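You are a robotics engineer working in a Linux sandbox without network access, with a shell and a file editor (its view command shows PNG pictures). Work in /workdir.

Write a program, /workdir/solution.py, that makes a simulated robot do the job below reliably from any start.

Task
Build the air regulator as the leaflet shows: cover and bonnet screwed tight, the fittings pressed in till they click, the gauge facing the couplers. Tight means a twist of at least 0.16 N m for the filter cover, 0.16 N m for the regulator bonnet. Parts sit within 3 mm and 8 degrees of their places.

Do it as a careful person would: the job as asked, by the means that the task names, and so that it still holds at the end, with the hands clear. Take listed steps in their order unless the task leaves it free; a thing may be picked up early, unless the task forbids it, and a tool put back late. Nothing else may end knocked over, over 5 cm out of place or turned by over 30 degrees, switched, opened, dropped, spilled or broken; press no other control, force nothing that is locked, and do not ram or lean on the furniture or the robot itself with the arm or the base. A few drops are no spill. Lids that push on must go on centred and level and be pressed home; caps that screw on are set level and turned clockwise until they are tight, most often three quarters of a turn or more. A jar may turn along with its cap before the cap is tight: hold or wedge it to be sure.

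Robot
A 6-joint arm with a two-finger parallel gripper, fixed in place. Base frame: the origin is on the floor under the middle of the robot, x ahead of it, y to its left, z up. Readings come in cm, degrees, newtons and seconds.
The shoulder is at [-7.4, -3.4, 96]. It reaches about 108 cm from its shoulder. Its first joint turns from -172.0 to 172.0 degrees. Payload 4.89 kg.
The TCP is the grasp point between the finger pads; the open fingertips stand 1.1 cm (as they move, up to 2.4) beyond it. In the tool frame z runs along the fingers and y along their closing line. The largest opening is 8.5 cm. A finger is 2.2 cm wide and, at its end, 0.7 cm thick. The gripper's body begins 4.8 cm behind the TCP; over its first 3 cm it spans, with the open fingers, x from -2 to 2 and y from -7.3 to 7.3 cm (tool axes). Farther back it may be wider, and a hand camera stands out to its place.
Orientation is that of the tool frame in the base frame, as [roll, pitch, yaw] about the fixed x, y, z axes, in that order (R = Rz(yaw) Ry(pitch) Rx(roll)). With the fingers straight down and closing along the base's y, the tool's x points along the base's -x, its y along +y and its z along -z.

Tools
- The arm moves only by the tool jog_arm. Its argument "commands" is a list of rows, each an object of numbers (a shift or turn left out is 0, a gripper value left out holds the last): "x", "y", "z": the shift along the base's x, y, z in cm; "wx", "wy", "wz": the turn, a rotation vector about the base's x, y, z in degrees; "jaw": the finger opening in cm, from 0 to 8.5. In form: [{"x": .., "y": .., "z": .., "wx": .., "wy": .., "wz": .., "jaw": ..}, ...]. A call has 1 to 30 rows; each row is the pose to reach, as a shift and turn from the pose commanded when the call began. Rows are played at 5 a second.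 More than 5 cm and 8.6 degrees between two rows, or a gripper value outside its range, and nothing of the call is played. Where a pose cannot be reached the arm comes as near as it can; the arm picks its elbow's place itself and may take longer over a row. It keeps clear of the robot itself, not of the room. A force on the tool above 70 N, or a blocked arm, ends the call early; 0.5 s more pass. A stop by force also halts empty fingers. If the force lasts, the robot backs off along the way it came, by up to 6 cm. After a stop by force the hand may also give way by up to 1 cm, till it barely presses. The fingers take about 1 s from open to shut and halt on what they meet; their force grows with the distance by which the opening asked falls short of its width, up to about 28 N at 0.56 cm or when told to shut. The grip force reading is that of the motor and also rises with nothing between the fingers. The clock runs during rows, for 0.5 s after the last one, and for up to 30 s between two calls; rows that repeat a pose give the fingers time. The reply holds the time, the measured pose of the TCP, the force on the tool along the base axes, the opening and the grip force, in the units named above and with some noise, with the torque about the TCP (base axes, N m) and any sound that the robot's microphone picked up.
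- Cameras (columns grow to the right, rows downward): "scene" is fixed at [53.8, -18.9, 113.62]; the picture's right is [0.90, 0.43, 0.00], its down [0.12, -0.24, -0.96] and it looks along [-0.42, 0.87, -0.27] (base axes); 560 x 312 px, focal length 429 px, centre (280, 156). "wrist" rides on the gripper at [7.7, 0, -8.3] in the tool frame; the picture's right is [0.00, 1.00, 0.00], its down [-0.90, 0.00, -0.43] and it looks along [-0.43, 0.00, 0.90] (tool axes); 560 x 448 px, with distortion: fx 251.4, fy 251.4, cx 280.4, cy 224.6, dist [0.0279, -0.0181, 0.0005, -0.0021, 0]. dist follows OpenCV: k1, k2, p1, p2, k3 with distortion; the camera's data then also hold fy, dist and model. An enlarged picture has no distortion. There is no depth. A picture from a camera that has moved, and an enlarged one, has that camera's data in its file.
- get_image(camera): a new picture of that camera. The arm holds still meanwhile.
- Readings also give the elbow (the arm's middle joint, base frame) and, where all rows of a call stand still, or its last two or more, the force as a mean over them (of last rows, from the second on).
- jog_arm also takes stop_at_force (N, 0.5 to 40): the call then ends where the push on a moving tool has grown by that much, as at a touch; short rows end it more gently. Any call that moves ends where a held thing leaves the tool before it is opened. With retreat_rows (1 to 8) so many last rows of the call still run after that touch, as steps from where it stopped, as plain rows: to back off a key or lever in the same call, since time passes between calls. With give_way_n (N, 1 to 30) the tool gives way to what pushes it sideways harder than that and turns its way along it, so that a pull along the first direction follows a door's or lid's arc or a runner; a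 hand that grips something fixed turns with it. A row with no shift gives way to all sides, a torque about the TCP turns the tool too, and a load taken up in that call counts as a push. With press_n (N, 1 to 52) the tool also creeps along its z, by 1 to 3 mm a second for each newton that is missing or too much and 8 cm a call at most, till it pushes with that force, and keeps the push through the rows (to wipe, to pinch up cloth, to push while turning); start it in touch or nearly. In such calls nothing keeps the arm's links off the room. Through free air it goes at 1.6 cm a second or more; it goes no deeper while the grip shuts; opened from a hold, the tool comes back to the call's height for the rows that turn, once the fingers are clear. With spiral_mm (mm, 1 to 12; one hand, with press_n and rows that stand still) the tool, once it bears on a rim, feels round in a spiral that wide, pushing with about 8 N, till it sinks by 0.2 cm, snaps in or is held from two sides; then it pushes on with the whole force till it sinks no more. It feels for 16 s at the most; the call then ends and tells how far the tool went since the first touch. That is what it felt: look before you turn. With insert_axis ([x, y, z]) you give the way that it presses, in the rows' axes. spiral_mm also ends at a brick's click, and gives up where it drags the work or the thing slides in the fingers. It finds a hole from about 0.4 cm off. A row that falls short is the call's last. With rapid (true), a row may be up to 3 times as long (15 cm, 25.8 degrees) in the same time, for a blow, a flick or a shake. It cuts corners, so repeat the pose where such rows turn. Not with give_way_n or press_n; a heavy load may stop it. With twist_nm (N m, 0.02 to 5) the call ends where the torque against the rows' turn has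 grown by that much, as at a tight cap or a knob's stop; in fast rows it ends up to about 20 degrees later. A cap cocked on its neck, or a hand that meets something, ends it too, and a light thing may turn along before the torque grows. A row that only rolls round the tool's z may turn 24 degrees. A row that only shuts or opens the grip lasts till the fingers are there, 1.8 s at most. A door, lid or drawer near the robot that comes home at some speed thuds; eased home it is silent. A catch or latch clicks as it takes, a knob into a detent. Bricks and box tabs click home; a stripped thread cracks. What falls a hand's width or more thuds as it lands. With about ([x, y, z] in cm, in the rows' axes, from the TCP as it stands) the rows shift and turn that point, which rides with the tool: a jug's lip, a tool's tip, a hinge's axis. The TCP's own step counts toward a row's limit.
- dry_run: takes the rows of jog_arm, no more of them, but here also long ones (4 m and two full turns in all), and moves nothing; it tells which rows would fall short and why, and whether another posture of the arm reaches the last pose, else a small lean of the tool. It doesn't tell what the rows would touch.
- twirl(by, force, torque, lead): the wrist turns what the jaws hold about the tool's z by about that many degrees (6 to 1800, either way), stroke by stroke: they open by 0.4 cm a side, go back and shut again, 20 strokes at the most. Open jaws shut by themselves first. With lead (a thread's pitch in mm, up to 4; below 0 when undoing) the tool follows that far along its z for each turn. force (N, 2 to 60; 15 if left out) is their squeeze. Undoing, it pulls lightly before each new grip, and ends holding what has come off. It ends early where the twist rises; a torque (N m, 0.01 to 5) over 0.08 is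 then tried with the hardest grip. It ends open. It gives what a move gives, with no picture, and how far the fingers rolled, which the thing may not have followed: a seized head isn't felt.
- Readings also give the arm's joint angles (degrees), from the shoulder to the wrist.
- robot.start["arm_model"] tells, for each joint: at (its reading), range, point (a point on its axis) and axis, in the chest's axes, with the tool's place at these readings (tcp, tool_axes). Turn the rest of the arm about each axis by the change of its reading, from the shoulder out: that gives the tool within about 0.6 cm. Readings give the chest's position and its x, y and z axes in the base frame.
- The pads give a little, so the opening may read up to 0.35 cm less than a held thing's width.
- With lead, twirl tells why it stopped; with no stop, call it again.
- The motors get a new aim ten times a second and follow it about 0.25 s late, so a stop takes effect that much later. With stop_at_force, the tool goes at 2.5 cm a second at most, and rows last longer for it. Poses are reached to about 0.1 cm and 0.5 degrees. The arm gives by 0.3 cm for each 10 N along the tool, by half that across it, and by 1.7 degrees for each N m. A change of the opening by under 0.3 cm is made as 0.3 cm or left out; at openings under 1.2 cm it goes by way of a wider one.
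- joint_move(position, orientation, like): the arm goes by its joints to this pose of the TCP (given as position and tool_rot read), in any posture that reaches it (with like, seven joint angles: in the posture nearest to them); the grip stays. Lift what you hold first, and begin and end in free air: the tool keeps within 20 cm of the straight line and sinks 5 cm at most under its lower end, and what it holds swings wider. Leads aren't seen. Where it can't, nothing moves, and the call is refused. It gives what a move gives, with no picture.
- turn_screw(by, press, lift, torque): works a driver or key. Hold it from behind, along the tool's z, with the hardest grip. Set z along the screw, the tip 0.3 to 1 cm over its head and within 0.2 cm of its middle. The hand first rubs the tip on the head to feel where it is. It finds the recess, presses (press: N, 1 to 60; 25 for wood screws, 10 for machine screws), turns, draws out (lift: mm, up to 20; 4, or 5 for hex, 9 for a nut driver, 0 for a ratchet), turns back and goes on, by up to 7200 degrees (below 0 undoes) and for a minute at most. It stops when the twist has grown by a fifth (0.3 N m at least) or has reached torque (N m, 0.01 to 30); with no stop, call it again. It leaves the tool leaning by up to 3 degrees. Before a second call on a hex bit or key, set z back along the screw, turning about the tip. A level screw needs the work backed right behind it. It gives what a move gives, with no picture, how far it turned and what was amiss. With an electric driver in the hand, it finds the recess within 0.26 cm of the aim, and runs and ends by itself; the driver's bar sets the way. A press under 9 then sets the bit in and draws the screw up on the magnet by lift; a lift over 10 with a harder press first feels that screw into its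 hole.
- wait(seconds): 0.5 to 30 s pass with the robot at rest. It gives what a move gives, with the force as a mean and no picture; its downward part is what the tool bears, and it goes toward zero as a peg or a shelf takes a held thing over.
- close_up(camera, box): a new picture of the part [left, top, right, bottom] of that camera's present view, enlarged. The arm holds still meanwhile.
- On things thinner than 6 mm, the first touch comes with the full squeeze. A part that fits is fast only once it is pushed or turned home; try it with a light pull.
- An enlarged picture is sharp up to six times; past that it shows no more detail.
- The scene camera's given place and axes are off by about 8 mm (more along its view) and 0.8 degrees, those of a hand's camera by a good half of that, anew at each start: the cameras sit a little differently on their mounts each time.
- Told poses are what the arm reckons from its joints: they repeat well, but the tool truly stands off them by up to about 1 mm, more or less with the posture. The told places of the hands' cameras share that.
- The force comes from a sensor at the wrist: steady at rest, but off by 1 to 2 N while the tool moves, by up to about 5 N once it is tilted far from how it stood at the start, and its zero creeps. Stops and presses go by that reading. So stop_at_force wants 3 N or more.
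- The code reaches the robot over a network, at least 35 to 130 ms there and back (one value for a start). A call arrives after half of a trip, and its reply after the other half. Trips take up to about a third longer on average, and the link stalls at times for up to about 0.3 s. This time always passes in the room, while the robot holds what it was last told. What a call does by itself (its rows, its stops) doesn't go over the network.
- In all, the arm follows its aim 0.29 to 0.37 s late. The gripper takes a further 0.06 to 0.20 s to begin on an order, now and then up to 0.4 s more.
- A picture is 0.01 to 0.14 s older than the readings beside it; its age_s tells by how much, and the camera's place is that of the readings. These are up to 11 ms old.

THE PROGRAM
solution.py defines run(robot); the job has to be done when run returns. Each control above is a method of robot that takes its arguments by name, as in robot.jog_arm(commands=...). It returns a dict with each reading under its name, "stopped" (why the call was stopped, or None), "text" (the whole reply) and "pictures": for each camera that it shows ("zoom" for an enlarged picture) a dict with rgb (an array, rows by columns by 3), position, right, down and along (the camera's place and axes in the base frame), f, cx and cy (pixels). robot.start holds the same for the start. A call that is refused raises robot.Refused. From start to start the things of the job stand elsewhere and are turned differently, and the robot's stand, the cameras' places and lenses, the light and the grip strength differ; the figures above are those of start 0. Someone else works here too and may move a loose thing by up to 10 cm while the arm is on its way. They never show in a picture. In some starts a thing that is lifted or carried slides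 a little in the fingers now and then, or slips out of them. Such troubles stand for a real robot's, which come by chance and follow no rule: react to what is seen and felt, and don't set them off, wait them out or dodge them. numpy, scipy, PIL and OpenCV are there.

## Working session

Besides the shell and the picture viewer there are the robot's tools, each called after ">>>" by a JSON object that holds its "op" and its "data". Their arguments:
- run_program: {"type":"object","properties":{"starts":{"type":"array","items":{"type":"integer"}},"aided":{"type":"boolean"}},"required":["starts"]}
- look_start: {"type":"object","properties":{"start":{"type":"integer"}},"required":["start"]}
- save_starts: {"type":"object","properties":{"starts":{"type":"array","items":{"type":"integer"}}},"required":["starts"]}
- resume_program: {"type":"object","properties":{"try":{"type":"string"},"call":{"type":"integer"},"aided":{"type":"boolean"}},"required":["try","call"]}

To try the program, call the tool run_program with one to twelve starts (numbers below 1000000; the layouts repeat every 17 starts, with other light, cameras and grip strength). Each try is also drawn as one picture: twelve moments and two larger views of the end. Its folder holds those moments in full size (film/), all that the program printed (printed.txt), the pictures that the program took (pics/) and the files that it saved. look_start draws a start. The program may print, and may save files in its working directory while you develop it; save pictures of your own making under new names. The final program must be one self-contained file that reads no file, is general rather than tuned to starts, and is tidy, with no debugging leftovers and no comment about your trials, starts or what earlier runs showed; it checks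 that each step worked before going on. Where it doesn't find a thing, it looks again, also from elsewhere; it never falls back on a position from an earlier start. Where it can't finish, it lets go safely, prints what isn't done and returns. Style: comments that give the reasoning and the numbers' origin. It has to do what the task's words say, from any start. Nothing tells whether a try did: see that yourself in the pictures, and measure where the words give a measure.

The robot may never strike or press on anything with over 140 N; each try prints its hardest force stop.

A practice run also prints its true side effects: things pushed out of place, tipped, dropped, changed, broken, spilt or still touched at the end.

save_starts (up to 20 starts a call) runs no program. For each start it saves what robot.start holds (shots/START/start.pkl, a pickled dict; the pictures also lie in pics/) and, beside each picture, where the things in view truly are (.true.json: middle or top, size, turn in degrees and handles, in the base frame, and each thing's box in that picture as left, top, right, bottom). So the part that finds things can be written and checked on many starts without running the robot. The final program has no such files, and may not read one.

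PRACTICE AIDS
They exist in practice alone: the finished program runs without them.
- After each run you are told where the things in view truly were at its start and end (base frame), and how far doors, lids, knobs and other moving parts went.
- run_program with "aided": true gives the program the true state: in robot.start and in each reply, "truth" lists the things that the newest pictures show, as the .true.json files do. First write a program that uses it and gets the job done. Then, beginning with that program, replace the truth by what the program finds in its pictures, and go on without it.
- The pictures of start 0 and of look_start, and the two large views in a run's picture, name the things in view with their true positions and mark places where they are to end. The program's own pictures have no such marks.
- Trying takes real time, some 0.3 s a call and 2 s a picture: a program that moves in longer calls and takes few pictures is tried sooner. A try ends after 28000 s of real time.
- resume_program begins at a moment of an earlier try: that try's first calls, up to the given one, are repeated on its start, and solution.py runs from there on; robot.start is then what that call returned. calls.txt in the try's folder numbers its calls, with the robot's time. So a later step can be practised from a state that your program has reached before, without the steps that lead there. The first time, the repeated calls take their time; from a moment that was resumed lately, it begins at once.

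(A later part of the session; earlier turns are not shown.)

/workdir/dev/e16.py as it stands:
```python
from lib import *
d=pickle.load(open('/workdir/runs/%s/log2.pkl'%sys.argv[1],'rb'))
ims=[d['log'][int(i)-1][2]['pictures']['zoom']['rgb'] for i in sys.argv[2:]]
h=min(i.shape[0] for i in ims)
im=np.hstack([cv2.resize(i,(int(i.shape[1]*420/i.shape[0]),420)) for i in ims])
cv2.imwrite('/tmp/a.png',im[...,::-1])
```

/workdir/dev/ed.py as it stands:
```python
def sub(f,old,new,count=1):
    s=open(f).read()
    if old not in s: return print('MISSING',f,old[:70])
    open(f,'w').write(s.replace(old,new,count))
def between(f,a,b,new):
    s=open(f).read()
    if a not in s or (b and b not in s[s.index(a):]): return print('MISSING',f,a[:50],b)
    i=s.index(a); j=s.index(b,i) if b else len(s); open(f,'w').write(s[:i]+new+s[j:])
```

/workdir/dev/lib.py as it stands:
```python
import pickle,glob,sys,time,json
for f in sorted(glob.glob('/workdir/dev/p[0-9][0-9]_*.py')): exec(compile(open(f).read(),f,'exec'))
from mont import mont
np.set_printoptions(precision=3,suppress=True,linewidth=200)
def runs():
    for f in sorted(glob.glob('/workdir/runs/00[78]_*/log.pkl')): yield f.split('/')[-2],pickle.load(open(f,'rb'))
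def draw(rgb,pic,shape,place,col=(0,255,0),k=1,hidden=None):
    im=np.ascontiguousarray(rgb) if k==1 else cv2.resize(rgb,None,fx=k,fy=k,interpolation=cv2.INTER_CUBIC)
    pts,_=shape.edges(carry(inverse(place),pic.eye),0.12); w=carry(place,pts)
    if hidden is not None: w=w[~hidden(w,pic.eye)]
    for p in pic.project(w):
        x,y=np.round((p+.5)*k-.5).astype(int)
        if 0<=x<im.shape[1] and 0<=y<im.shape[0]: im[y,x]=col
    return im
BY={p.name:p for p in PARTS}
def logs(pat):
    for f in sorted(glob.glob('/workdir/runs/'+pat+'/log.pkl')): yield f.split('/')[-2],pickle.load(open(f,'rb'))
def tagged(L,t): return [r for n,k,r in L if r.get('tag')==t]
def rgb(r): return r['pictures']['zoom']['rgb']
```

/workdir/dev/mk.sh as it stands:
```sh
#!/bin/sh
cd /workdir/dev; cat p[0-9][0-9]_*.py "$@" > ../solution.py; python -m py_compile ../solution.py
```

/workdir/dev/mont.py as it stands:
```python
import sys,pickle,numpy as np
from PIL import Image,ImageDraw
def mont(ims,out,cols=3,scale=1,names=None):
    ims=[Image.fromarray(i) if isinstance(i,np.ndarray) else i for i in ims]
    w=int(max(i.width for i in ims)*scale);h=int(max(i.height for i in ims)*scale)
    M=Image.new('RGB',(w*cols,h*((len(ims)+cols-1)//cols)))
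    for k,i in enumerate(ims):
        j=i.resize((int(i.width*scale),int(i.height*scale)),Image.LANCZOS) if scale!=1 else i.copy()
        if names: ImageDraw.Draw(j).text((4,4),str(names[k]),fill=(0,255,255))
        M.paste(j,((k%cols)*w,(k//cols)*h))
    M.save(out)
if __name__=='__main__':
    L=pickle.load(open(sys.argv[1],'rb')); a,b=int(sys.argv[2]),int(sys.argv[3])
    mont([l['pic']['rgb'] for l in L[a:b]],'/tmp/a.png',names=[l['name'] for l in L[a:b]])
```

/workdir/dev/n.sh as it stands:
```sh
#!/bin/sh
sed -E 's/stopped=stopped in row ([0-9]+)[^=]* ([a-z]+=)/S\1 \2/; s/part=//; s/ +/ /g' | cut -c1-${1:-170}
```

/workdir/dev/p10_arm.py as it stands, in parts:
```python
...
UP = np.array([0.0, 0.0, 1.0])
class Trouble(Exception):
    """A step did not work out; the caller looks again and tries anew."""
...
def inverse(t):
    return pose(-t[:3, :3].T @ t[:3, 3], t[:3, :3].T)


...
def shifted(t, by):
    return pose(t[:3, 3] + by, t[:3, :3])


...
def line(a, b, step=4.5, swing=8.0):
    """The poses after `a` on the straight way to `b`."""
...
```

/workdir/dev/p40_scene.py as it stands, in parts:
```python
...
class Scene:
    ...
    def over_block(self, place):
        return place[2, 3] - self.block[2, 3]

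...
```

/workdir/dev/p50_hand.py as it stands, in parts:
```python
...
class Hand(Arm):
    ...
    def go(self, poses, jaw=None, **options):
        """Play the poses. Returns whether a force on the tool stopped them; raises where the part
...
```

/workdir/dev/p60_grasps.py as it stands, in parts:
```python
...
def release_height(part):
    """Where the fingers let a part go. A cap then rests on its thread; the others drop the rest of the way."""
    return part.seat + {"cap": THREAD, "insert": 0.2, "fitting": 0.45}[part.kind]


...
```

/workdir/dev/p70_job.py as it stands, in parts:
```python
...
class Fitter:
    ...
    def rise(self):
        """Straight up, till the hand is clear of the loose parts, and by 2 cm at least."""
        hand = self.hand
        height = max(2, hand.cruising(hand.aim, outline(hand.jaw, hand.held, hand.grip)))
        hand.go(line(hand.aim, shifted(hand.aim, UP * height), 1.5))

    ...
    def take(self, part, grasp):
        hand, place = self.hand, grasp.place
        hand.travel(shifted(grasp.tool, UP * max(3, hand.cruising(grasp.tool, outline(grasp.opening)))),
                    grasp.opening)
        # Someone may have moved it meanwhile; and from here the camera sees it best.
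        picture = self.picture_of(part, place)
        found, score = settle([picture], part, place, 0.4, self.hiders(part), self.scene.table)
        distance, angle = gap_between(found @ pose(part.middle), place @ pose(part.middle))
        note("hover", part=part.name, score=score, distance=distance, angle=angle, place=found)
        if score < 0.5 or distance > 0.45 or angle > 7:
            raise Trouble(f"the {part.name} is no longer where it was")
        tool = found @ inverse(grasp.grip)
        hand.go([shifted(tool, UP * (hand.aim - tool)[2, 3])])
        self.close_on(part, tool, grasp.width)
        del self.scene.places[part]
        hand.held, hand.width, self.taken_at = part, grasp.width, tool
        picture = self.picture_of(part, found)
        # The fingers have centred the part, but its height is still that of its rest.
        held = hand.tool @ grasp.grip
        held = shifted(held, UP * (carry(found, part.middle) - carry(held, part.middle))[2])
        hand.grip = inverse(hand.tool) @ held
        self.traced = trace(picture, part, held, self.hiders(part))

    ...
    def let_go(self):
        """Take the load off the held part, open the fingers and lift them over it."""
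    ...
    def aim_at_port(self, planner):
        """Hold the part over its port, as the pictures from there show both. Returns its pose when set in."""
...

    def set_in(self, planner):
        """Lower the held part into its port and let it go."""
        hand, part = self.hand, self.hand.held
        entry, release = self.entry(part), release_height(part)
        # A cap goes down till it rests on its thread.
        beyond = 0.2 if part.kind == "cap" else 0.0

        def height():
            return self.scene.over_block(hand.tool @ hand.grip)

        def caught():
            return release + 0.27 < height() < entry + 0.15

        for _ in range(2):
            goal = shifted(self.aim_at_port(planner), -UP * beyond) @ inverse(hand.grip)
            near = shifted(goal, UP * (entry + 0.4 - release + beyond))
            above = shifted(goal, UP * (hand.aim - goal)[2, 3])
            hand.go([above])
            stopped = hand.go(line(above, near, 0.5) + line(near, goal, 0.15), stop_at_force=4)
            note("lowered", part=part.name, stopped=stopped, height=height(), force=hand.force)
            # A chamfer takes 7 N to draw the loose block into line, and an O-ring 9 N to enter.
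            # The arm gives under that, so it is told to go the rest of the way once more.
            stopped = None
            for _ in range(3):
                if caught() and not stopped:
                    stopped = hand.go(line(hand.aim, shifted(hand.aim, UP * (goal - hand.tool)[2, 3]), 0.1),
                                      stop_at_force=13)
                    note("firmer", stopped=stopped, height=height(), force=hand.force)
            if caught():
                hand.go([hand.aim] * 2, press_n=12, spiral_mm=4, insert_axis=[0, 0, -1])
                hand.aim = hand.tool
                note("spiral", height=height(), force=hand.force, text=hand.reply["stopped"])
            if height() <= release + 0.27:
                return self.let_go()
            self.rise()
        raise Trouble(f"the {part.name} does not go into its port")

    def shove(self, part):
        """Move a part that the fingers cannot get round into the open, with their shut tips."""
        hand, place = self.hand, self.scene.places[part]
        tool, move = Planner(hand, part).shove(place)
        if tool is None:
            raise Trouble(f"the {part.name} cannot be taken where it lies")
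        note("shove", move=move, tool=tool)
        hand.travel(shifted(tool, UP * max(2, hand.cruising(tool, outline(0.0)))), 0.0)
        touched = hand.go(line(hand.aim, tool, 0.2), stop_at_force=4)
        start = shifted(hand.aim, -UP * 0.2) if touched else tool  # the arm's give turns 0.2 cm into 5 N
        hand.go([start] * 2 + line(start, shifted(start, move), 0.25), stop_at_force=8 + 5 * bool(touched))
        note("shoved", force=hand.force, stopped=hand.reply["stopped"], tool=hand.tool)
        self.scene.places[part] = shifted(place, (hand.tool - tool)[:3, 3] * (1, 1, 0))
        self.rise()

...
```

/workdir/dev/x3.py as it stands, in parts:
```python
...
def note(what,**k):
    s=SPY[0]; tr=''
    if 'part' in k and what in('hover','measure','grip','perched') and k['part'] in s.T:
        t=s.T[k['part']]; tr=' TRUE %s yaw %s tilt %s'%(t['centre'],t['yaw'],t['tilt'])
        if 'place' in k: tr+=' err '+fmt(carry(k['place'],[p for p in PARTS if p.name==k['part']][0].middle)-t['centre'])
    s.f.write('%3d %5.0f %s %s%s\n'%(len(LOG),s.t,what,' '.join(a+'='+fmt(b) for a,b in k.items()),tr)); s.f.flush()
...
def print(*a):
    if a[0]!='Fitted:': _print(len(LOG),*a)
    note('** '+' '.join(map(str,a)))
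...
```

```bash
cd /workdir/dev; rm -f /tmp/a.png; ./n.sh 200 < ../runs/025_start32/notes.txt | head -30; python e16.py 025_start32 32 38 50; grep -h hover ../runs/02[0245]*/notes.txt | sed -E 's/.*part=(.*) score=([0-9.]+) distance=([0-9.]+).*/\2 \3 \1/' | sort -n | head -30
```

```text
 30 58 plan filter element picks=561 score=3.30 lean=-15 bite=2.43 place=@[47.9, 83.19, 74.06] z[0.0, 0.0, 1.0]
 32 65 hover filter element score=0.48 distance=0.10 angle=0.00 place=@[47.82, 83.27, 74.06] z[0.0, 0.0, 1.0] TRUE [48.0, 83.1, 76.0] yaw -54.0 tilt 0 err [-0.18, 0.17, 0.06]
 32 65 ** Trouble: the filter element is no longer where it was 
 36 70 plan filter element picks=558 score=3.30 lean=-15 bite=2.43 place=@[47.9, 83.24, 74.06] z[0.0, 0.0, 1.0]
 38 76 hover filter element score=0.44 distance=0.09 angle=0.00 place=@[47.82, 83.26, 74.06] z[0.0, 0.0, 1.0] TRUE [48.0, 83.1, 76.0] yaw -54.0 tilt 0 err [-0.18, 0.16, 0.06]
 38 76 ** Trouble: the filter element is no longer where it was 
 42 81 plan filter element picks=561 score=3.30 lean=-15 bite=2.43 place=@[47.91, 83.2, 74.06] z[0.0, 0.0, 1.0]
 44 88 hover filter element score=0.42 distance=0.11 angle=0.00 place=@[47.84, 83.28, 74.06] z[0.0, 0.0, 1.0] TRUE [48.0, 83.1, 76.0] yaw -54.0 tilt 0 err [-0.16, 0.18, 0.06]
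 44 88 ** Trouble: the filter element is no longer where it was 
 48 93 plan filter element picks=558 score=3.30 lean=-15 bite=2.43 place=@[47.92, 83.23, 74.06] z[0.0, 0.0, 1.0]
 50 99 hover filter element score=0.85 distance=0.11 angle=0.00 place=@[47.81, 83.22, 74.06] z[0.0, 0.0, 1.0] TRUE [48.0, 83.1, 76.0] yaw -54.0 tilt 0 err [-0.19, 0.12, 0.06]
 53 104 closed gap=2.36 width=2.40 force=[0.0, -1.2, 0.9]
 56 107 block q=0.55 found=True shift=[-0.1, 0.02, 0.0] turn=0.06
 57 107 grip filter element q=0.91 n=117 TRUE [36.4, 74.2, 82.9] yaw -53.0 tilt 0
 57 107 slid tip=[-0.01, 0.0, 0.01] angle=0.00
 59 112 lowered filter element stopped= height=0.15 force=[-0.4, -0.6, 0.3]
 65 119 block q=0.53 found=True shift=[0.12, -0.08, 0.0] turn=0.07
 65 119 measure filter element q=0.62 score=0.76 off=[-0.03, -0.06, -0.2] tilt=1.23 yaw=-149.96 TRUE [36.2, 74.1, 78.8] yaw -52.0 tilt 0
 65 119 ** Fitted: filter element 
 69 125 plan filter cover picks=395 score=-inf lean=None bite=None place=@[6.25, 81.64, 76.16] z[-0.97, 0.25, 0.0]
 69 125 detour score=3.18 width=4.20 lean=0
 71 145 hover filter cover score=0.77 distance=0.03 angle=0.03 place=@[6.23, 81.66, 76.16] z[-0.97, 0.25, 0.0] TRUE [3.8, 82.3, 76.1] yaw -104.0 tilt 90 err [-0.13, 0.02, 0.06]
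 74 151 closed gap=4.16 width=4.20 force=[-0.2, -0.2, 0.8]
 84 169 plan filter cover picks=629 score=3.13 lean=45 bite=3.06 place=@[29.22, 83.77, 76.16] z[-0.94, 0.35, 0.0]
 86 177 hover filter cover score=0.76 distance=0.17 angle=0.51 place=@[29.09, 83.91, 76.16] z[-0.94, 0.34, 0.0] TRUE [26.9, 84.7, 76.1] yaw -110.0 tilt 90 err [-0.3, 0.1, 0.06]
 89 183 closed gap=4.16 width=4.20 force=[1.2, 0.8, -0.1]
 92 188 block q=0.48 found=True shift=[0.07, -0.15, 0.0] turn=1.82
 93 188 grip filter cover q=0.95 n=82 TRUE [36.5, 74.2, 85.8] yaw -12.0 tilt 1
 93 188 slid tip=[0.02, -0.0, -0.01] angle=0.00
 96 197 lowered filter cover S2 height=0.68 force=[-0.4, -0.8, 2.4]
0.01 0.00 coil spring
0.42 0.11 filter element
0.44 0.09 filter element
0.48 0.10 filter element
0.51 0.04 filter element
0.59 0.02 hose nipple
0.62 0.02 filter element
0.62 0.05 filter element
0.63 0.05 filter element
0.65 0.06 hose nipple
0.66 0.11 hose nipple
0.67 0.01 filter element
0.67 0.07 coil spring
0.68 0.00 hose nipple
0.68 0.07 hose nipple
0.68 0.09 hose nipple
0.69 0.01 hose nipple
0.69 0.03 filter element
0.69 0.03 hose nipple
0.69 0.06 hose nipple
0.70 0.01 safety valve
0.70 0.02 filter element
0.70 0.02 hose nipple
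0.70 0.03 hose nipple
0.70 0.04 filter element
0.70 0.04 safety valve
0.70 0.05 filter element
0.70 0.05 hose nipple
0.70 0.05 yellow coupler
0.70 0.07 hose nipple
```

View /tmp/a.png

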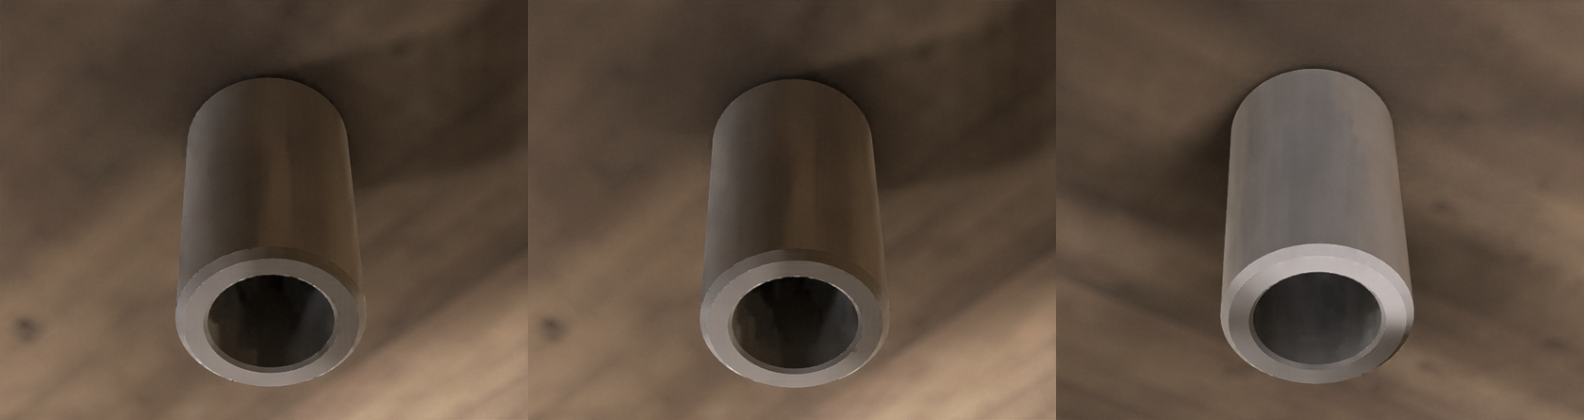

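```bash
cd /workdir/dev; grep -h hover ../runs/0[12]*/notes.txt | sed -E 's/.*part=(.*) score=([-0-9.]+) distance=([0-9.]+) angle=([0-9.]+).*(err.*)/\2 \3 \4 \1 \5/' | sort -n | head -24; grep -h hover ../runs/0[12]*/notes.txt | wc -l; cat lib.py
```

```text
0.00 0.07 0.00 filter element err [-2.46, 8.18, 0.0]
0.01 0.00 0.00 coil spring err [-6.96, -0.05, 0.09]
0.03 0.02 0.00 filter element err [-1.24, 5.01, 0.04]
0.42 0.11 0.00 filter element err [-0.16, 0.18, 0.06]
0.44 0.09 0.00 filter element err [-0.18, 0.16, 0.06]
0.48 0.10 0.00 filter element err [-0.18, 0.17, 0.06]
0.51 0.04 0.00 filter element err [0.03, 0.04, 0.0]
0.59 0.02 0.13 hose nipple err [-0.09, 0.07, -0.03]
0.62 0.02 0.00 filter element err [-0.01, 0.03, 0.03]
0.62 0.05 0.00 filter element err [0.07, -0.03, 0.0]
0.63 0.05 0.00 filter element err [-0.1, 0.03, -0.01]
0.63 0.05 0.06 hose nipple err [-0.01, 0.06, -0.01]
0.64 0.09 0.00 filter element err [0.03, -0.02, 0.04]
0.65 0.06 0.03 hose nipple err [-0.01, 0.03, -0.01]
0.65 0.06 0.07 hose nipple err [0.12, 0.04, -0.03]
0.66 0.02 0.07 hose nipple err [-0.03, -0.0, -0.05]
0.66 0.11 0.03 hose nipple err [-0.19, 0.02, 0.11]
0.67 0.01 0.00 filter element err [0.14, 0.0, 0.01]
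0.67 0.03 0.00 filter element err [0.03, 0.14, 0.02]
0.67 0.07 0.24 coil spring err [0.22, -0.14, 0.09]
0.68 0.00 0.32 hose nipple err [0.08, 0.07, 0.14]
0.68 0.07 0.06 hose nipple err [-0.09, -0.0, 0.1]
0.68 0.09 0.39 hose nipple err [0.01, 0.04, 0.09]
0.69 0.01 0.05 hose nipple err [-0.03, -0.04, 0.01]
420
import pickle,glob,sys,time,json
for f in sorted(glob.glob('/workdir/dev/p[0-9][0-9]_*.py')): exec(compile(open(f).read(),f,'exec'))
from mont import mont
np.set_printoptions(precision=3,suppress=True,linewidth=200)
def runs():
    for f in sorted(glob.glob('/workdir/runs/00[78]_*/log.pkl')): yield f.split('/')[-2],pickle.load(open(f,'rb'))
def draw(rgb,pic,shape,place,col=(0,255,0),k=1,hidden=None):
    im=np.ascontiguousarray(rgb) if k==1 else cv2.resize(rgb,None,fx=k,fy=k,interpolation=cv2.INTER_CUBIC)
    pts,_=shape.edges(carry(inverse(place),pic.eye),0.12); w=carry(place,pts)
    if hidden is not None: w=w[~hidden(w,pic.eye)]
    for p in pic.project(w):
        x,y=np.round((p+.5)*k-.5).astype(int)
        if 0<=x<im.shape[1] and 0<=y<im.shape[0]: im[y,x]=col
    return im
BY={p.name:p for p in PARTS}
def logs(pat):
    for f in sorted(glob.glob('/workdir/runs/'+pat+'/log.pkl')): yield f.split('/')[-2],pickle.load(open(f,'rb'))
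def tagged(L,t): return [r for n,k,r in L if r.get('tag')==t]
def rgb(r): return r['pictures']['zoom']['rgb']
```

```bash
cd /workdir/dev; sed -n 276,300p p70_job.py; cat > /tmp/e.py <<'EOF'
from ed import *
f='p70_job.py'
sub(f,'''        if score < 0.5 or distance > 0.45 or angle > 7:
''','''        # In the hand's shadow the colours are poor, but bare wood scores next to nothing.
        if score < 0.35 or distance > 0.45 or angle > 7:
''')
between(f,'    def set_in(self, planner):','    def shove(self, part):','''    def set_in(self, planner):
        """Lower the held part into its port and let it go."""
        hand, part = self.hand, self.hand.held
        entry, release = self.entry(part), release_height(part)
        # A cap goes down till it rests on its thread.
        beyond = 0.2 if part.kind == "cap" else 0.0
        # The part's height is known to about 0.27 cm. A fitting is brought nearer than that,
        # since it springs back out if it is let go with its O-ring on the port's rim.
        slack = 0.12 if part.kind == "fitting" else 0.27

        def height():
            return self.scene.over_block(hand.tool @ hand.grip)

        def caught(by):
            return release + by < height() < entry + 0.15

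        for _ in range(2):
            goal = shifted(self.aim_at_port(planner), -UP * beyond) @ inverse(hand.grip)
            near = shifted(goal, UP * (entry + 0.4 - release + beyond))
            above = shifted(goal, UP * (hand.aim - goal)[2, 3])
            hand.go([above])
            hand.go(line(above, near, 0.5) + line(near, goal, 0.15), stop_at_force=4)
            note("lowered", part=part.name, stopped=hand.reply["stopped"], height=height(), force=hand.force)
            # A chamfer takes 7 N to draw the loose block into line, and an O-ring 9 N to enter.
            # The arm gives under that, so it is told to go the rest of the way once more.
            stopped = None
            for _ in range(3):
                if caught(slack) and not stopped:
                    stopped = hand.go(line(hand.aim, shifted(hand.aim, UP * (goal - hand.tool)[2, 3]), 0.1),
                                      stop_at_force=13)
                    note("firmer", stopped=stopped, height=height(), force=hand.force)
            if caught(0.27):
                hand.go([hand.aim] * 2, press_n=12, spiral_mm=4, insert_axis=[0, 0, -1])
                hand.aim = hand.tool
                note("spiral", height=height(), force=hand.force, text=hand.reply["stopped"])
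            if height() <= release + 0.27:
                return self.let_go()
            self.rise()
        raise Trouble(f"the {part.name} does not go into its port")

''')
EOF
PYTHONPATH=. python /tmp/e.py; ./mk.sh x3.py
```

```text
        held, hidden = hand.tool @ hand.grip, self.hiders(part)
        quality = 0.0
        for reach in (0.4, 1.0) if self.traced else ():
            slides = [slide(x, reach), slide(z, reach)]
            place, quality = fit([picture], self.traced, held, slides)
            # A swing hardly shows on a part that faces the camera, so it has to fit clearly better.
            swung, better = fit([picture], self.traced, held, slides + [swing(y, 20 * reach)])
            if better > quality + 0.04:
                place, quality = swung, better
            if quality > 0.65:
                break
        note("grip", part=part.name, q=quality, n=self.traced and len(self.traced.points))
        if quality <= 0.65:
            starts = [turned(shifted(held, step * held[:3, 2]), y * angle, hand.tool[:3, 3] + z)
                      for step in (0, -0.8, 0.8) for angle in (0, -15, 15, -30, 30)]
            fits = [fit([picture], part, start, [slide(x, 0.6), slide(z, 0.6), swing(y, 10)], hidden) for start in starts]
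            score, place = max(((rate([picture], part, *found, hidden, alone=False), found[0]) for found in fits),
                               key=lambda pair: pair[0])
            note("grip anew", score=score)
            if score < 0.55:
                raise Trouble(f"the {part.name} cannot be made out in the fingers")
            self.traced = trace(picture, part, place, hidden)
        note("slid", tip=(inverse(hand.tool) @ place - hand.grip)[:3, 3], angle=gap_between(place, held)[1])
        hand.grip = inverse(hand.tool) @ place
```

>>> {"op": "run_program", "data": {"starts": [32,42,43,44,45,46,47,48], "aided": true}}

```text
start 32: the program ran to its end; ended at 1170 s after 494 calls; force stops 0; side effects: none; picture: runs/026_start32/film.png
truly, at the start (base frame, cm): filter element middle [48.0, 83.1, 76.0], turned -54.0 degrees; valve plunger middle [61.7, 53.2, 76.5], turned 146.0 degrees; coil spring middle [72.3, 56.4, 75.5], turned -2.0 degrees; hose nipple middle [8.6, 79.7, 74.9], turned -93.0 degrees; red coupler middle [35.5, 87.5, 75.1], turned 16.0 degrees; yellow coupler middle [37.0, 51.2, 75.1], turned 55.0 degrees; blue coupler middle [60.7, 62.0, 75.1], turned -15.0 degrees; safety valve middle [40.8, 79.5, 74.9], turned 81.0 degrees; pressure gauge middle [54.5, 68.7, 75.1], turned -135.0 degrees; filter cover middle [3.8, 82.3, 76.1], turned -104.0 degrees; regulator bonnet middle [71.9, 45.9, 75.9], turned 137.0 degrees; wooden stand middle [54.1, 50.6, 75.1], turned -45.0 degrees
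truly, at the end (base frame, cm): hose nipple middle [32.1, 72.7, 77.9], turned -61.0 degrees; red coupler middle [34.6, 69.4, 78.0], turned -78.0 degrees; yellow coupler middle [37.1, 66.1, 78.0], turned -169.0 degrees; blue coupler middle [39.6, 62.8, 78.0], turned -86.0 degrees; safety valve middle [42.0, 59.6, 78.3], turned -42.0 degrees; pressure gauge middle [45.6, 63.5, 78.9], turned -52.0 degrees; filter cover middle [37.1, 74.7, 79.5], turned -21.0 degrees; regulator bonnet middle [41.4, 69.1, 80.0], turned -106.0 degrees; wooden stand middle [54.1, 50.6, 75.1], turned -45.0 degrees; regulator block middle [39.6, 68.0, 75.9], turned -53.0 degrees; leaflet middle [71.1, 84.5, 87.3], turned -51.0 degrees
217 Trouble: the pressure gauge is not in its port
377 Trouble: the blue coupler slipped out of the fingers
447 Trouble: the red coupler slipped out of the fingers
494 The regulator is built.
cpu 180 calls 494

start 42: the program ran to its end; ended at 881 s after 352 calls; force stops 0; side effects: none; picture: runs/026_start42/film.png
truly, at the start (base frame, cm): filter element middle [20.7, 75.7, 76.0], turned -17.0 degrees; valve plunger middle [26.2, 68.4, 76.5], turned -56.0 degrees; coil spring middle [57.4, 38.7, 75.5], turned -168.0 degrees; hose nipple middle [26.8, 75.4, 74.9], turned -130.0 degrees; red coupler middle [37.6, 63.8, 75.1], turned -50.0 degrees; yellow coupler middle [37.2, 77.3, 75.1], turned 80.0 degrees; blue coupler middle [32.3, 41.2, 75.1], turned -93.0 degrees; safety valve middle [49.9, 48.3, 74.9], turned -48.0 degrees; pressure gauge middle [22.6, 47.7, 75.1], turned 65.0 degrees; filter cover middle [0.0, 63.1, 76.1], turned 42.0 degrees; regulator bonnet middle [57.7, 50.0, 75.9], turned -160.0 degrees;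 wooden stand middle [47.0, 36.4, 75.1], turned -45.0 degrees; regulator block middle [32.5, 53.7, 75.9], turned -45.0 degrees; cylinder liner middle [79.2, 12.0, 76.5], turned -45.0 degrees
truly, at the end (base frame, cm): hose nipple middle [24.5, 57.4, 77.9], turned 140.0 degrees; red coupler middle [27.3, 54.4, 78.0], turned 163.0 degrees; yellow coupler middle [30.2, 51.4, 78.0], turned -160.0 degrees; blue coupler middle [33.0, 48.5, 78.0], turned -173.0 degrees; safety valve middle [35.9, 45.5, 78.3], turned -37.0 degrees; pressure gauge middle [38.9, 49.8, 78.9], turned -47.0 degrees; filter cover middle [29.2, 59.9, 79.5], turned 131.0 degrees; regulator bonnet middle [34.1, 54.9, 80.0], turned -34.0 degrees; wooden stand middle [47.0, 36.4, 75.1], turned -45.0 degrees; regulator block middle [32.4, 53.6, 75.9], turned -46.0 degrees; leaflet middle [54.3, 82.6, 87.3], turned -46.0 degrees; wooden stand middle [15.2, 68.2, 75.1], turned -45.0 degrees
37 Trouble: the filter element slipped out of the fingers
352 The regulator is built.
cpu 129 calls 352

start 43: the program ran to its end; ended at 817 s after 355 calls; force stops 0; side effects: none; picture: runs/026_start43/film.png
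truly, at the start (base frame, cm): filter element middle [17.7, 80.2, 76.0], turned -97.0 degrees; valve plunger middle [52.3, 45.3, 76.5], turned -38.0 degrees; coil spring middle [37.4, 74.1, 75.5], turned 52.0 degrees; hose nipple middle [30.5, 81.7, 74.9], turned -104.0 degrees; red coupler middle [8.4, 64.9, 75.1], turned 130.0 degrees; yellow coupler middle [26.9, 41.7, 75.1], turned 18.0 degrees; blue coupler middle [18.4, 49.3, 75.1], turned 47.0 degrees; safety valve middle [14.9, 55.9, 74.9], turned 131.0 degrees; pressure gauge middle [35.0, 38.6, 75.1], turned 157.0 degrees; filter cover middle [30.1, 71.5, 76.1], turned 165.0 degrees; regulator bonnet middle [44.5, 44.7, 75.9], turned 138.0 degrees; regulator block middle [29.0, 57.3, 75.9], turned -45.0 degrees; wooden stand middle [11.7, 71.8, 75.1], turned -45.0 degrees
truly, at the end (base frame, cm): hose nipple middle [20.9, 61.0, 77.9], turned 142.0 degrees; red coupler middle [23.8, 58.1, 78.0], turned 165.0 degrees; yellow coupler middle [26.7, 55.2, 78.0], turned -161.0 degrees; blue coupler middle [29.6, 52.3, 78.0], turned -160.0 degrees; safety valve middle [32.5, 49.4, 78.3], turned -42.0 degrees; pressure gauge middle [35.5, 53.8, 78.9], turned -45.0 degrees; filter cover middle [25.6, 63.7, 79.5], turned -8.0 degrees; regulator bonnet middle [30.6, 58.7, 80.0], turned -52.0 degrees; regulator block middle [28.9, 57.4, 75.9], turned -45.0 degrees; wooden stand middle [43.6, 33.9, 75.1], turned -62.0 degrees; leaflet middle [56.8, 80.1, 87.3], turned -45.0 degrees; wooden stand middle [11.7, 71.8, 75.1], turned -45.0 degrees
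53 Trouble: the filter cover is no longer where it was
355 The regulator is built.
cpu 114 calls 355

start 44: the program ran to its end; ended at 968 s after 401 calls; force stops 0; side effects: none; picture: runs/026_start44/film.png
truly, at the start (base frame, cm): filter element middle [34.6, 63.8, 76.0], turned 121.0 degrees; valve plunger middle [65.7, 41.9, 76.5], turned -22.0 degrees; coil spring middle [37.4, 72.5, 75.5], turned 109.0 degrees; hose nipple middle [31.2, 77.4, 74.9], turned 48.0 degrees; red coupler middle [10.6, 49.9, 75.1], turned -167.0 degrees; yellow coupler middle [21.8, 47.5, 75.1], turned -158.0 degrees; blue coupler middle [23.7, 40.5, 75.1], turned -173.0 degrees; safety valve middle [25.1, 36.8, 74.9], turned 145.0 degrees; pressure gauge middle [42.0, 57.6, 75.1], turned -169.0 degrees; filter cover middle [16.1, 56.1, 76.1], turned -120.0 degrees; regulator bonnet middle [52.7, 47.0, 75.9], turned -116.0 degrees; wooden stand middle [11.7, 71.8, 75.1], turned -45.0 degrees
truly, at the end (base frame, cm): hose nipple middle [21.0, 60.9, 77.9], turned 124.0 degrees; red coupler middle [23.9, 58.0, 78.0], turned -146.0 degrees; yellow coupler middle [26.8, 55.1, 78.0], turned -61.0 degrees; blue coupler middle [29.7, 52.2, 78.0], turned -127.0 degrees; safety valve middle [32.6, 49.3, 78.3], turned -63.0 degrees; pressure gauge middle [35.6, 53.7, 78.9], turned -45.0 degrees; filter cover middle [25.7, 63.6, 79.5], turned -132.0 degrees; regulator bonnet middle [30.6, 58.6, 80.0], turned -112.0 degrees; wooden stand middle [43.5, 40.0, 75.1], turned -45.0 degrees; regulator block middle [29.0, 57.3, 75.9], turned -45.0 degrees; leaflet middle [53.0, 80.8, 87.3], turned -49.0 degrees; wooden stand middle [11.7, 71.8, 75.1],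 turned -45.0 degrees
258 Trouble: the hose nipple slipped out of the fingers
299 Trouble: the blue coupler slipped out of the fingers
401 The regulator is built.
cpu 131 calls 401

start 45: the program ran to its end; ended at 880 s after 366 calls; force stops 0; side effects: none; picture: runs/026_start45/film.png
truly, at the start (base frame, cm): filter element middle [3.5, 77.1, 76.0], turned 85.0 degrees; valve plunger middle [28.8, 79.9, 76.5], turned 136.0 degrees; coil spring middle [44.0, 60.9, 75.5], turned 55.0 degrees; hose nipple middle [9.3, 91.8, 74.9], turned 84.0 degrees; red coupler middle [5.7, 56.7, 75.1], turned 22.0 degrees; yellow coupler middle [39.4, 66.5, 75.1], turned -28.0 degrees; blue coupler middle [52.3, 37.6, 75.1], turned -96.0 degrees; safety valve middle [22.6, 40.3, 74.9], turned -36.0 degrees; pressure gauge middle [17.1, 60.1, 75.1], turned 65.0 degrees; filter cover middle [-0.8, 61.7, 76.1], turned -179.0 degrees; regulator bonnet middle [60.4, 65.4, 75.9], turned -27.0 degrees; regulator block middle [29.0, 64.3, 75.9], turned -45.0 degrees
truly, at the end (base frame, cm): hose nipple middle [21.1, 68.2, 77.9], turned 125.0 degrees; red coupler middle [23.9, 65.2, 78.0], turned 175.0 degrees; yellow coupler middle [26.7, 62.3, 78.0], turned -166.0 degrees; blue coupler middle [29.6, 59.3, 78.0], turned -161.0 degrees; safety valve middle [32.4, 56.4, 78.3], turned -46.0 degrees; pressure gauge middle [35.5, 60.7, 78.9], turned -46.0 degrees; filter cover middle [25.8, 70.8, 79.5], turned -9.0 degrees; regulator bonnet middle [30.6, 65.7, 80.0], turned -13.0 degrees; wooden stand middle [43.5, 47.0, 75.1], turned -45.0 degrees; regulator block middle [29.0, 64.4, 75.9], turned -46.0 degrees; leaflet middle [40.3, 90.1,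 87.3], turned -47.0 degrees; wooden stand middle [11.7, 78.8, 75.1], turned -45.0 degrees
32 Trouble: the filter element is no longer where it was
366 The regulator is built.
cpu 115 calls 366

start 46: the program ran to its end; ended at 853 s after 352 calls; force stops 0; side effects: none; picture: runs/026_start46/film.png
truly, at the start (base frame, cm): filter element middle [36.0, 72.9, 76.0], turned -107.0 degrees; valve plunger middle [36.0, 34.0, 76.5], turned -14.0 degrees; coil spring middle [33.5, 26.2, 75.5], turned 19.0 degrees; hose nipple middle [6.1, 76.8, 74.9], turned 147.0 degrees; red coupler middle [18.5, 55.9, 75.1], turned -39.0 degrees; yellow coupler middle [40.8, 61.9, 75.1], turned 117.0 degrees; blue coupler middle [56.0, 54.4, 75.1], turned 124.0 degrees; safety valve middle [60.0, 34.5, 74.9], turned 126.0 degrees; pressure gauge middle [51.4, 23.4, 75.1], turned 101.0 degrees; filter cover middle [23.5, 41.4, 76.1], turned -16.0 degrees; regulator bonnet middle [66.8, 46.1, 75.9], turned -27.0 degrees; cylinder liner middle [79.2, 12.0, 76.5], turned -45.0 degrees; wooden stand middle [47.0, 36.4, 75.1], turned -45.0 degrees
truly, at the end (base frame, cm): hose nipple middle [24.5, 57.3, 77.9], turned 116.0 degrees; red coupler middle [27.4, 54.4, 78.0], turned 164.0 degrees; yellow coupler middle [30.3, 51.5, 78.0], turned -158.0 degrees; blue coupler middle [33.2, 48.7, 78.0], turned -160.0 degrees; safety valve middle [36.1, 45.8, 78.3], turned -47.0 degrees; pressure gauge middle [39.1, 50.1, 78.9], turned -45.0 degrees; filter cover middle [29.2, 60.0, 79.5], turned -42.0 degrees; regulator bonnet middle [34.1, 55.1, 80.0], turned 17.0 degrees; wooden stand middle [47.0, 36.4, 75.1], turned -45.0 degrees; regulator block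 middle [32.5, 53.7, 75.9], turned -45.0 degrees; leaflet middle [54.2, 79.5, 87.3], turned -44.0 degrees; wooden stand middle [15.2, 68.2, 75.1], turned -45.0 degrees
54 Trouble: the filter cover is no longer where it was
352 The regulator is built.
cpu 99 calls 352

start 47: the program ran to its end; ended at 911 s after 373 calls; force stops 0; side effects: none; picture: runs/026_start47/film.png
truly, at the start (base frame, cm): filter element middle [40.1, 71.8, 76.0], turned -152.0 degrees; valve plunger middle [39.6, 62.2, 76.5], turned -32.0 degrees; coil spring middle [35.6, 37.1, 75.5], turned -50.0 degrees; hose nipple middle [19.0, 70.9, 74.9], turned -31.0 degrees; red coupler middle [20.3, 38.7, 75.1], turned 173.0 degrees; yellow coupler middle [7.8, 45.2, 75.1], turned 149.0 degrees; blue coupler middle [35.3, 20.3, 75.1], turned 73.0 degrees; safety valve middle [40.3, 28.5, 74.9], turned -96.0 degrees; pressure gauge middle [66.5, 30.0, 75.1], turned 40.0 degrees; filter cover middle [32.0, 86.1, 76.1], turned -1.0 degrees; regulator bonnet middle [59.1, 35.4, 75.9], turned -19.0 degrees; wooden stand middle [50.6, 32.9, 75.1], turned -45.0 degrees; regulator block middle [36.1, 50.2, 75.9], turned -45.0 degrees; leaflet middle [60.1, 73.9, 87.3], turned -45.0 degrees
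truly, at the end (base frame, cm): hose nipple middle [28.1, 54.0, 77.9], turned 162.0 degrees; red coupler middle [30.9, 51.0, 78.0], turned 179.0 degrees; yellow coupler middle [33.8, 48.0, 78.0], turned -163.0 degrees; blue coupler middle [36.6, 45.1, 78.0], turned -171.0 degrees; safety valve middle [39.4, 42.1, 78.3], turned -55.0 degrees; pressure gauge middle [42.5, 46.4, 78.9], turned -47.0 degrees; filter cover middle [32.8, 56.5, 79.5], turned 166.0 degrees; regulator bonnet middle [37.7, 51.5, 80.0], turned -27.0 degrees; wooden stand middle [50.6, 32.9, 75.1], turned -45.0 degrees; regulator block middle [36.0, 50.2, 75.9], turned -46.0 degrees; leaflet middle [60.1, 73.9, 87.3], turned -45.0 degrees; wooden stand middle [18.7, 64.7, 75.1], turned -45.0 degrees
373 The regulator is built.
cpu 121 calls 373

start 48: the program ran to its end; ended at 855 s after 357 calls; force stops 0; side effects: none; picture: runs/026_start48/film.png
truly, at the start (base frame, cm): filter element middle [41.1, 80.0, 76.0], turned 118.0 degrees; valve plunger middle [60.8, 51.7, 76.5], turned -20.0 degrees; coil spring middle [63.7, 45.3, 75.5], turned 29.0 degrees; hose nipple middle [10.5, 77.7, 74.9], turned -119.0 degrees; red coupler middle [41.6, 71.5, 75.1], turned 42.0 degrees; yellow coupler middle [26.3, 47.9, 75.1], turned 50.0 degrees; blue coupler middle [45.6, 32.3, 75.1], turned -50.0 degrees; safety valve middle [46.6, 69.4, 74.9], turned 167.0 degrees; pressure gauge middle [36.4, 46.9, 75.1], turned -37.0 degrees; filter cover middle [28.0, 83.0, 76.1], turned -94.0 degrees; regulator bonnet middle [56.4, 58.0, 75.9], turned -26.0 degrees; wooden stand middle [18.7, 78.8, 75.1], turned -45.0 degrees
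truly, at the end (base frame, cm): hose nipple middle [28.0, 68.0, 77.9], turned 143.0 degrees; red coupler middle [30.9, 65.1, 78.0], turned -174.0 degrees; yellow coupler middle [33.8, 62.2, 78.0], turned -173.0 degrees; blue coupler middle [36.7, 59.3, 78.0], turned -159.0 degrees; safety valve middle [39.7, 56.4, 78.3], turned -32.0 degrees; pressure gauge middle [42.6, 60.8, 78.9], turned -45.0 degrees; filter cover middle [32.7, 70.7, 79.5], turned -150.0 degrees; regulator bonnet middle [37.7, 65.7, 80.0], turned -27.0 degrees; wooden stand middle [50.6, 47.0, 75.1], turned -45.0 degrees; regulator block middle [36.0, 64.4, 75.9], turned -45.0 degrees; leaflet middle [61.9, 83.1, 87.3], turned -37.0 degrees; wooden stand middle [18.7, 78.8, 75.1], turned -45.0 degrees
357 The regulator is built.
cpu 107 calls 357
```

```bash
cd /workdir/dev; ./n.sh 190 < ../runs/026_start32/notes.txt | awk '$1>=195 && $1<=262'; cat e19.py
```

```text
195 546 block q=0.53 found=True shift=[-0.13, 0.01, 0.0] turn=0.26
196 546 grip pressure gauge q=0.58 n=195 TRUE [45.5, 63.6, 84.4] yaw 157.0 tilt 4
196 546 grip anew score=0.73
196 546 slid tip=[-0.88, 0.0, 0.68] angle=12.27
198 549 block q=0.57 found=True shift=[0.01, 0.03, 0.0] turn=0.15
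199 549 grip pressure gauge q=0.86 n=183 TRUE [45.2, 63.2, 84.3] yaw 157.0 tilt 13
199 549 slid tip=[-0.01, 0.0, 0.01] angle=0.00
201 554 lowered pressure gauge S13 height=0.03 force=[-0.4, -2.5, 1.9]
202 556 firmer S9 height=-0.00 force=[0.0, -2.4, 2.2]
203 574 spiral height=-3.36 force=[0.5, -2.1, 3.0] text=stopped in row 2: it sank and bears again, or is held from two sides; 
209 581 block q=0.67 found=True shift=[0.1, -0.03, 0.0] turn=0.08
209 581 measure pressure gauge q=0.28 score=0.55 off=[-0.43, -0.6, -3.81] tilt=5.87 yaw=-144.51 TRUE [44.7, 63.3, 77.9] yaw 142.0 tilt 90
213 586 block q=0.64 found=True shift=[0.04, -0.01, 0.0] turn=0.02
213 586 measure pressure gauge q=0.28 score=0.50 off=[-0.61, -0.74, -3.49] tilt=10.05 yaw=-143.14 TRUE [44.7, 63.3, 77.9] yaw 142.0 tilt 90
217 593 block q=0.75 found=True shift=[-0.05, 0.03, 0.0] turn=0.03
217 593 measure pressure gauge q=0.27 score=0.54 off=[-0.25, -0.68, -3.42] tilt=4.15 yaw=-149.35 TRUE [44.7, 63.3, 77.9] yaw 142.0 tilt 90
217 593 ** Trouble: the pressure gauge is not in its port 
225 605 block q=0.63 found=True shift=[0.02, -0.03, 0.0] turn=0.05
225 605 measure pressure gauge q=0.17 score=0.36 off=[-0.03, 0.16, -1.25] tilt=0.39 yaw=9.56 TRUE [44.7, 63.3, 77.9] yaw 142.0 tilt 90
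225 605 measure pressure gauge q=0.20 score=0.34 off=[-0.01, -0.27, -1.41] tilt=0.35 yaw=42.74 TRUE [44.7, 63.3, 77.9] yaw 142.0 tilt 90
225 605 measure pressure gauge q=0.19 score=0.34 off=[-0.01, 0.24, -1.04] tilt=0.39 yaw=77.26 TRUE [44.7, 63.3, 77.9] yaw 142.0 tilt 90
225 605 measure pressure gauge q=0.18 score=0.40 off=[-0.29, 0.07, -1.36] tilt=0.37 yaw=84.13 TRUE [44.7, 63.3, 77.9] yaw 142.0 tilt 90
225 605 measure pressure gauge q=0.15 score=0.36 off=[-0.13, 0.51, -1.84] tilt=0.62 yaw=115.66 TRUE [44.7, 63.3, 77.9] yaw 142.0 tilt 90
225 605 measure pressure gauge q=0.19 score=0.45 off=[0.36, -0.11, -2.0] tilt=3.52 yaw=150.38 TRUE [44.7, 63.3, 77.9] yaw 142.0 tilt 90
225 605 measure pressure gauge q=0.21 score=0.42 off=[0.2, 0.2, -1.21] tilt=3.28 yaw=-176.74 TRUE [44.7, 63.3, 77.9] yaw 142.0 tilt 90
225 605 measure pressure gauge q=0.19 score=0.40 off=[-0.25, 0.19, -1.54] tilt=0.78 yaw=-158.04 TRUE [44.7, 63.3, 77.9] yaw 142.0 tilt 90
225 605 measure pressure gauge q=0.20 score=0.39 off=[-0.29, -0.03, -1.61] tilt=2.82 yaw=-131.64 TRUE [44.7, 63.3, 77.9] yaw 142.0 tilt 90
225 605 measure pressure gauge q=0.13 score=0.35 off=[-0.42, 0.03, -1.45] tilt=0.52 yaw=-91.40 TRUE [44.7, 63.3, 77.9] yaw 142.0 tilt 90
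225 605 measure pressure gauge q=0.17 score=0.41 off=[0.18, 0.01, -1.65] tilt=3.40 yaw=-81.41 TRUE [44.7, 63.3, 77.9] yaw 142.0 tilt 90
225 605 measure pressure gauge q=0.20 score=0.41 off=[0.33, -0.06, -1.98] tilt=1.44 yaw=-19.14 TRUE [44.7, 63.3, 77.9] yaw 142.0 tilt 90
225 605 perched pressure gauge score=0.79 place=@[42.51, 60.7, 77.87] z[0.61, 0.79, 0.0] TRUE [44.7, 63.3, 77.9] yaw 142.0 tilt 90 err [-0.07, 0.12, -0.03]
229 630 plan pressure gauge picks=60 score=-inf lean=None bite=None place=@[42.51, 60.71, 77.76] z[0.61, 0.79, 0.0]
229 630 detour score=3.05 width=4.20 lean=-45
231 641 hover pressure gauge score=0.73 distance=0.36 angle=0.63 place=@[42.62, 61.07, 77.76] z[0.62, 0.78, 0.0] TRUE [44.7, 63.3, 77.9] yaw 142.0 tilt 90 err [0.07, 0.47, -0.13]
234 646 closed gap=4.20 width=4.20 force=[0.4, -2.1, 1.6]
244 661 plan pressure gauge picks=275 score=2.96 lean=45 bite=1.85 place=@[25.75, 55.48, 75.05] z[0.49, 0.87, -0.0]
246 668 hover pressure gauge score=0.66 distance=0.07 angle=0.23 place=@[25.71, 55.53, 75.05] z[0.49, 0.87, -0.0] TRUE [27.5, 58.4, 75.1] yaw 150.0 tilt 90 err [-0.09, 0.13, -0.07]
249 674 closed gap=4.20 width=4.20 force=[-0.4, 2.0, 1.8]
252 679 block q=0.41 found=False shift=[0.14, -0.09, 0.0] turn=0.82
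256 686 block q=0.67 found=True shift=[-0.0, -0.01, 0.0] turn=0.01
258 688 block q=0.54 found=True shift=[-0.12, 0.05, 0.0] turn=0.25
259 688 grip pressure gauge q=0.86 n=203 TRUE [45.5, 63.5, 84.4] yaw 158.0 tilt 1
259 688 slid tip=[-0.02, 0.0, 0.04] angle=0.00
261 693 lowered pressure gauge S15 height=-0.31 force=[0.2, -2.1, 0.0]
262 695 firmer stopped= height=-0.90 force=[0.5, -2.2, 0.9]
import pickle,sys,numpy as np
for run in sys.argv[1:]:
    d=pickle.load(open('/workdir/runs/%s/log2.pkl'%run,'rb')); last={}
    for i,(n,k,r) in enumerate(d['log']):
        for t in r.get('truth') or []:
            if t['name'] in('wooden stand','leaflet'):
                key=[k for k in last if k[0]==t['name'] and np.hypot(*(np.array(last[k][0][:2])-t['centre'][:2]))<12]
                key=key[0] if key else (t['name'],len(last))
                if key in last and last[key][:2]!=(t['centre'],t['yaw']): print(run,key,last[key],'->',t['centre'],t['yaw'],i+1)
                last[key]=(t['centre'],t['yaw'],i+1)
```

```bash
cd /workdir/dev; python - <<'EOF'
from lib import *
for run in sorted(glob.glob('/workdir/runs/026_*')):
    d=pickle.load(open(run+'/log2.pkl','rb'))
    seen=[]
    for i,(n,k,r) in enumerate([('s',{},d['start'])]+d['log']):
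        for t in r.get('truth') or []:
            if t['name'] in('wooden stand','leaflet','cylinder liner'):
                key=(t['name'],tuple(t['centre']),t['yaw'])
                if key not in [s[1] for s in seen]: seen.append((i,key))
    print(run[-11:],seen)
EOF
```

```text
026_start32 [(0, ('wooden stand', (54.1, 50.6, 75.1), -45.0)), (3, ('wooden stand', (16.3, 80.8, 75.1), -26.0)), (3, ('leaflet', (71.1, 84.5, 87.3), -51.0)), (23, ('cylinder liner', (86.3, 26.2, 76.5), -45.0))]
026_start42 [(0, ('wooden stand', (47.0, 36.4, 75.1), -45.0)), (0, ('cylinder liner', (79.2, 12.0, 76.5), -45.0)), (3, ('wooden stand', (15.2, 68.2, 75.1), -45.0)), (3, ('leaflet', (54.3, 82.6, 87.3), -46.0))]
026_start43 [(0, ('wooden stand', (11.7, 71.8, 75.1), -45.0)), (3, ('wooden stand', (43.6, 33.9, 75.1), -62.0)), (3, ('leaflet', (56.8, 80.1, 87.3), -45.0))]
026_start44 [(0, ('wooden stand', (11.7, 71.8, 75.1), -45.0)), (1, ('wooden stand', (43.5, 40.0, 75.1), -45.0)), (3, ('leaflet', (53.0, 80.8, 87.3), -49.0))]
026_start45 [(1, ('wooden stand', (43.5, 47.0, 75.1), -45.0)), (3, ('wooden stand', (11.7, 78.8, 75.1), -45.0)), (3, ('leaflet', (40.3, 90.1, 87.3), -47.0)), (23, ('cylinder liner', (75.7, 22.6, 76.5), -45.0))]
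026_start46 [(0, ('cylinder liner', (79.2, 12.0, 76.5), -45.0)), (0, ('wooden stand', (47.0, 36.4, 75.1), -45.0)), (3, ('wooden stand', (15.2, 68.2, 75.1), -45.0)), (3, ('leaflet', (54.2, 79.5, 87.3), -44.0))]
026_start47 [(0, ('wooden stand', (50.6, 32.9, 75.1), -45.0)), (0, ('leaflet', (60.1, 73.9, 87.3), -45.0)), (1, ('wooden stand', (18.7, 64.7, 75.1), -45.0))]
026_start48 [(0, ('wooden stand', (18.7, 78.8, 75.1), -45.0)), (1, ('wooden stand', (50.6, 47.0, 75.1), -45.0)), (3, ('leaflet', (61.9, 83.1, 87.3), -37.0))]
```

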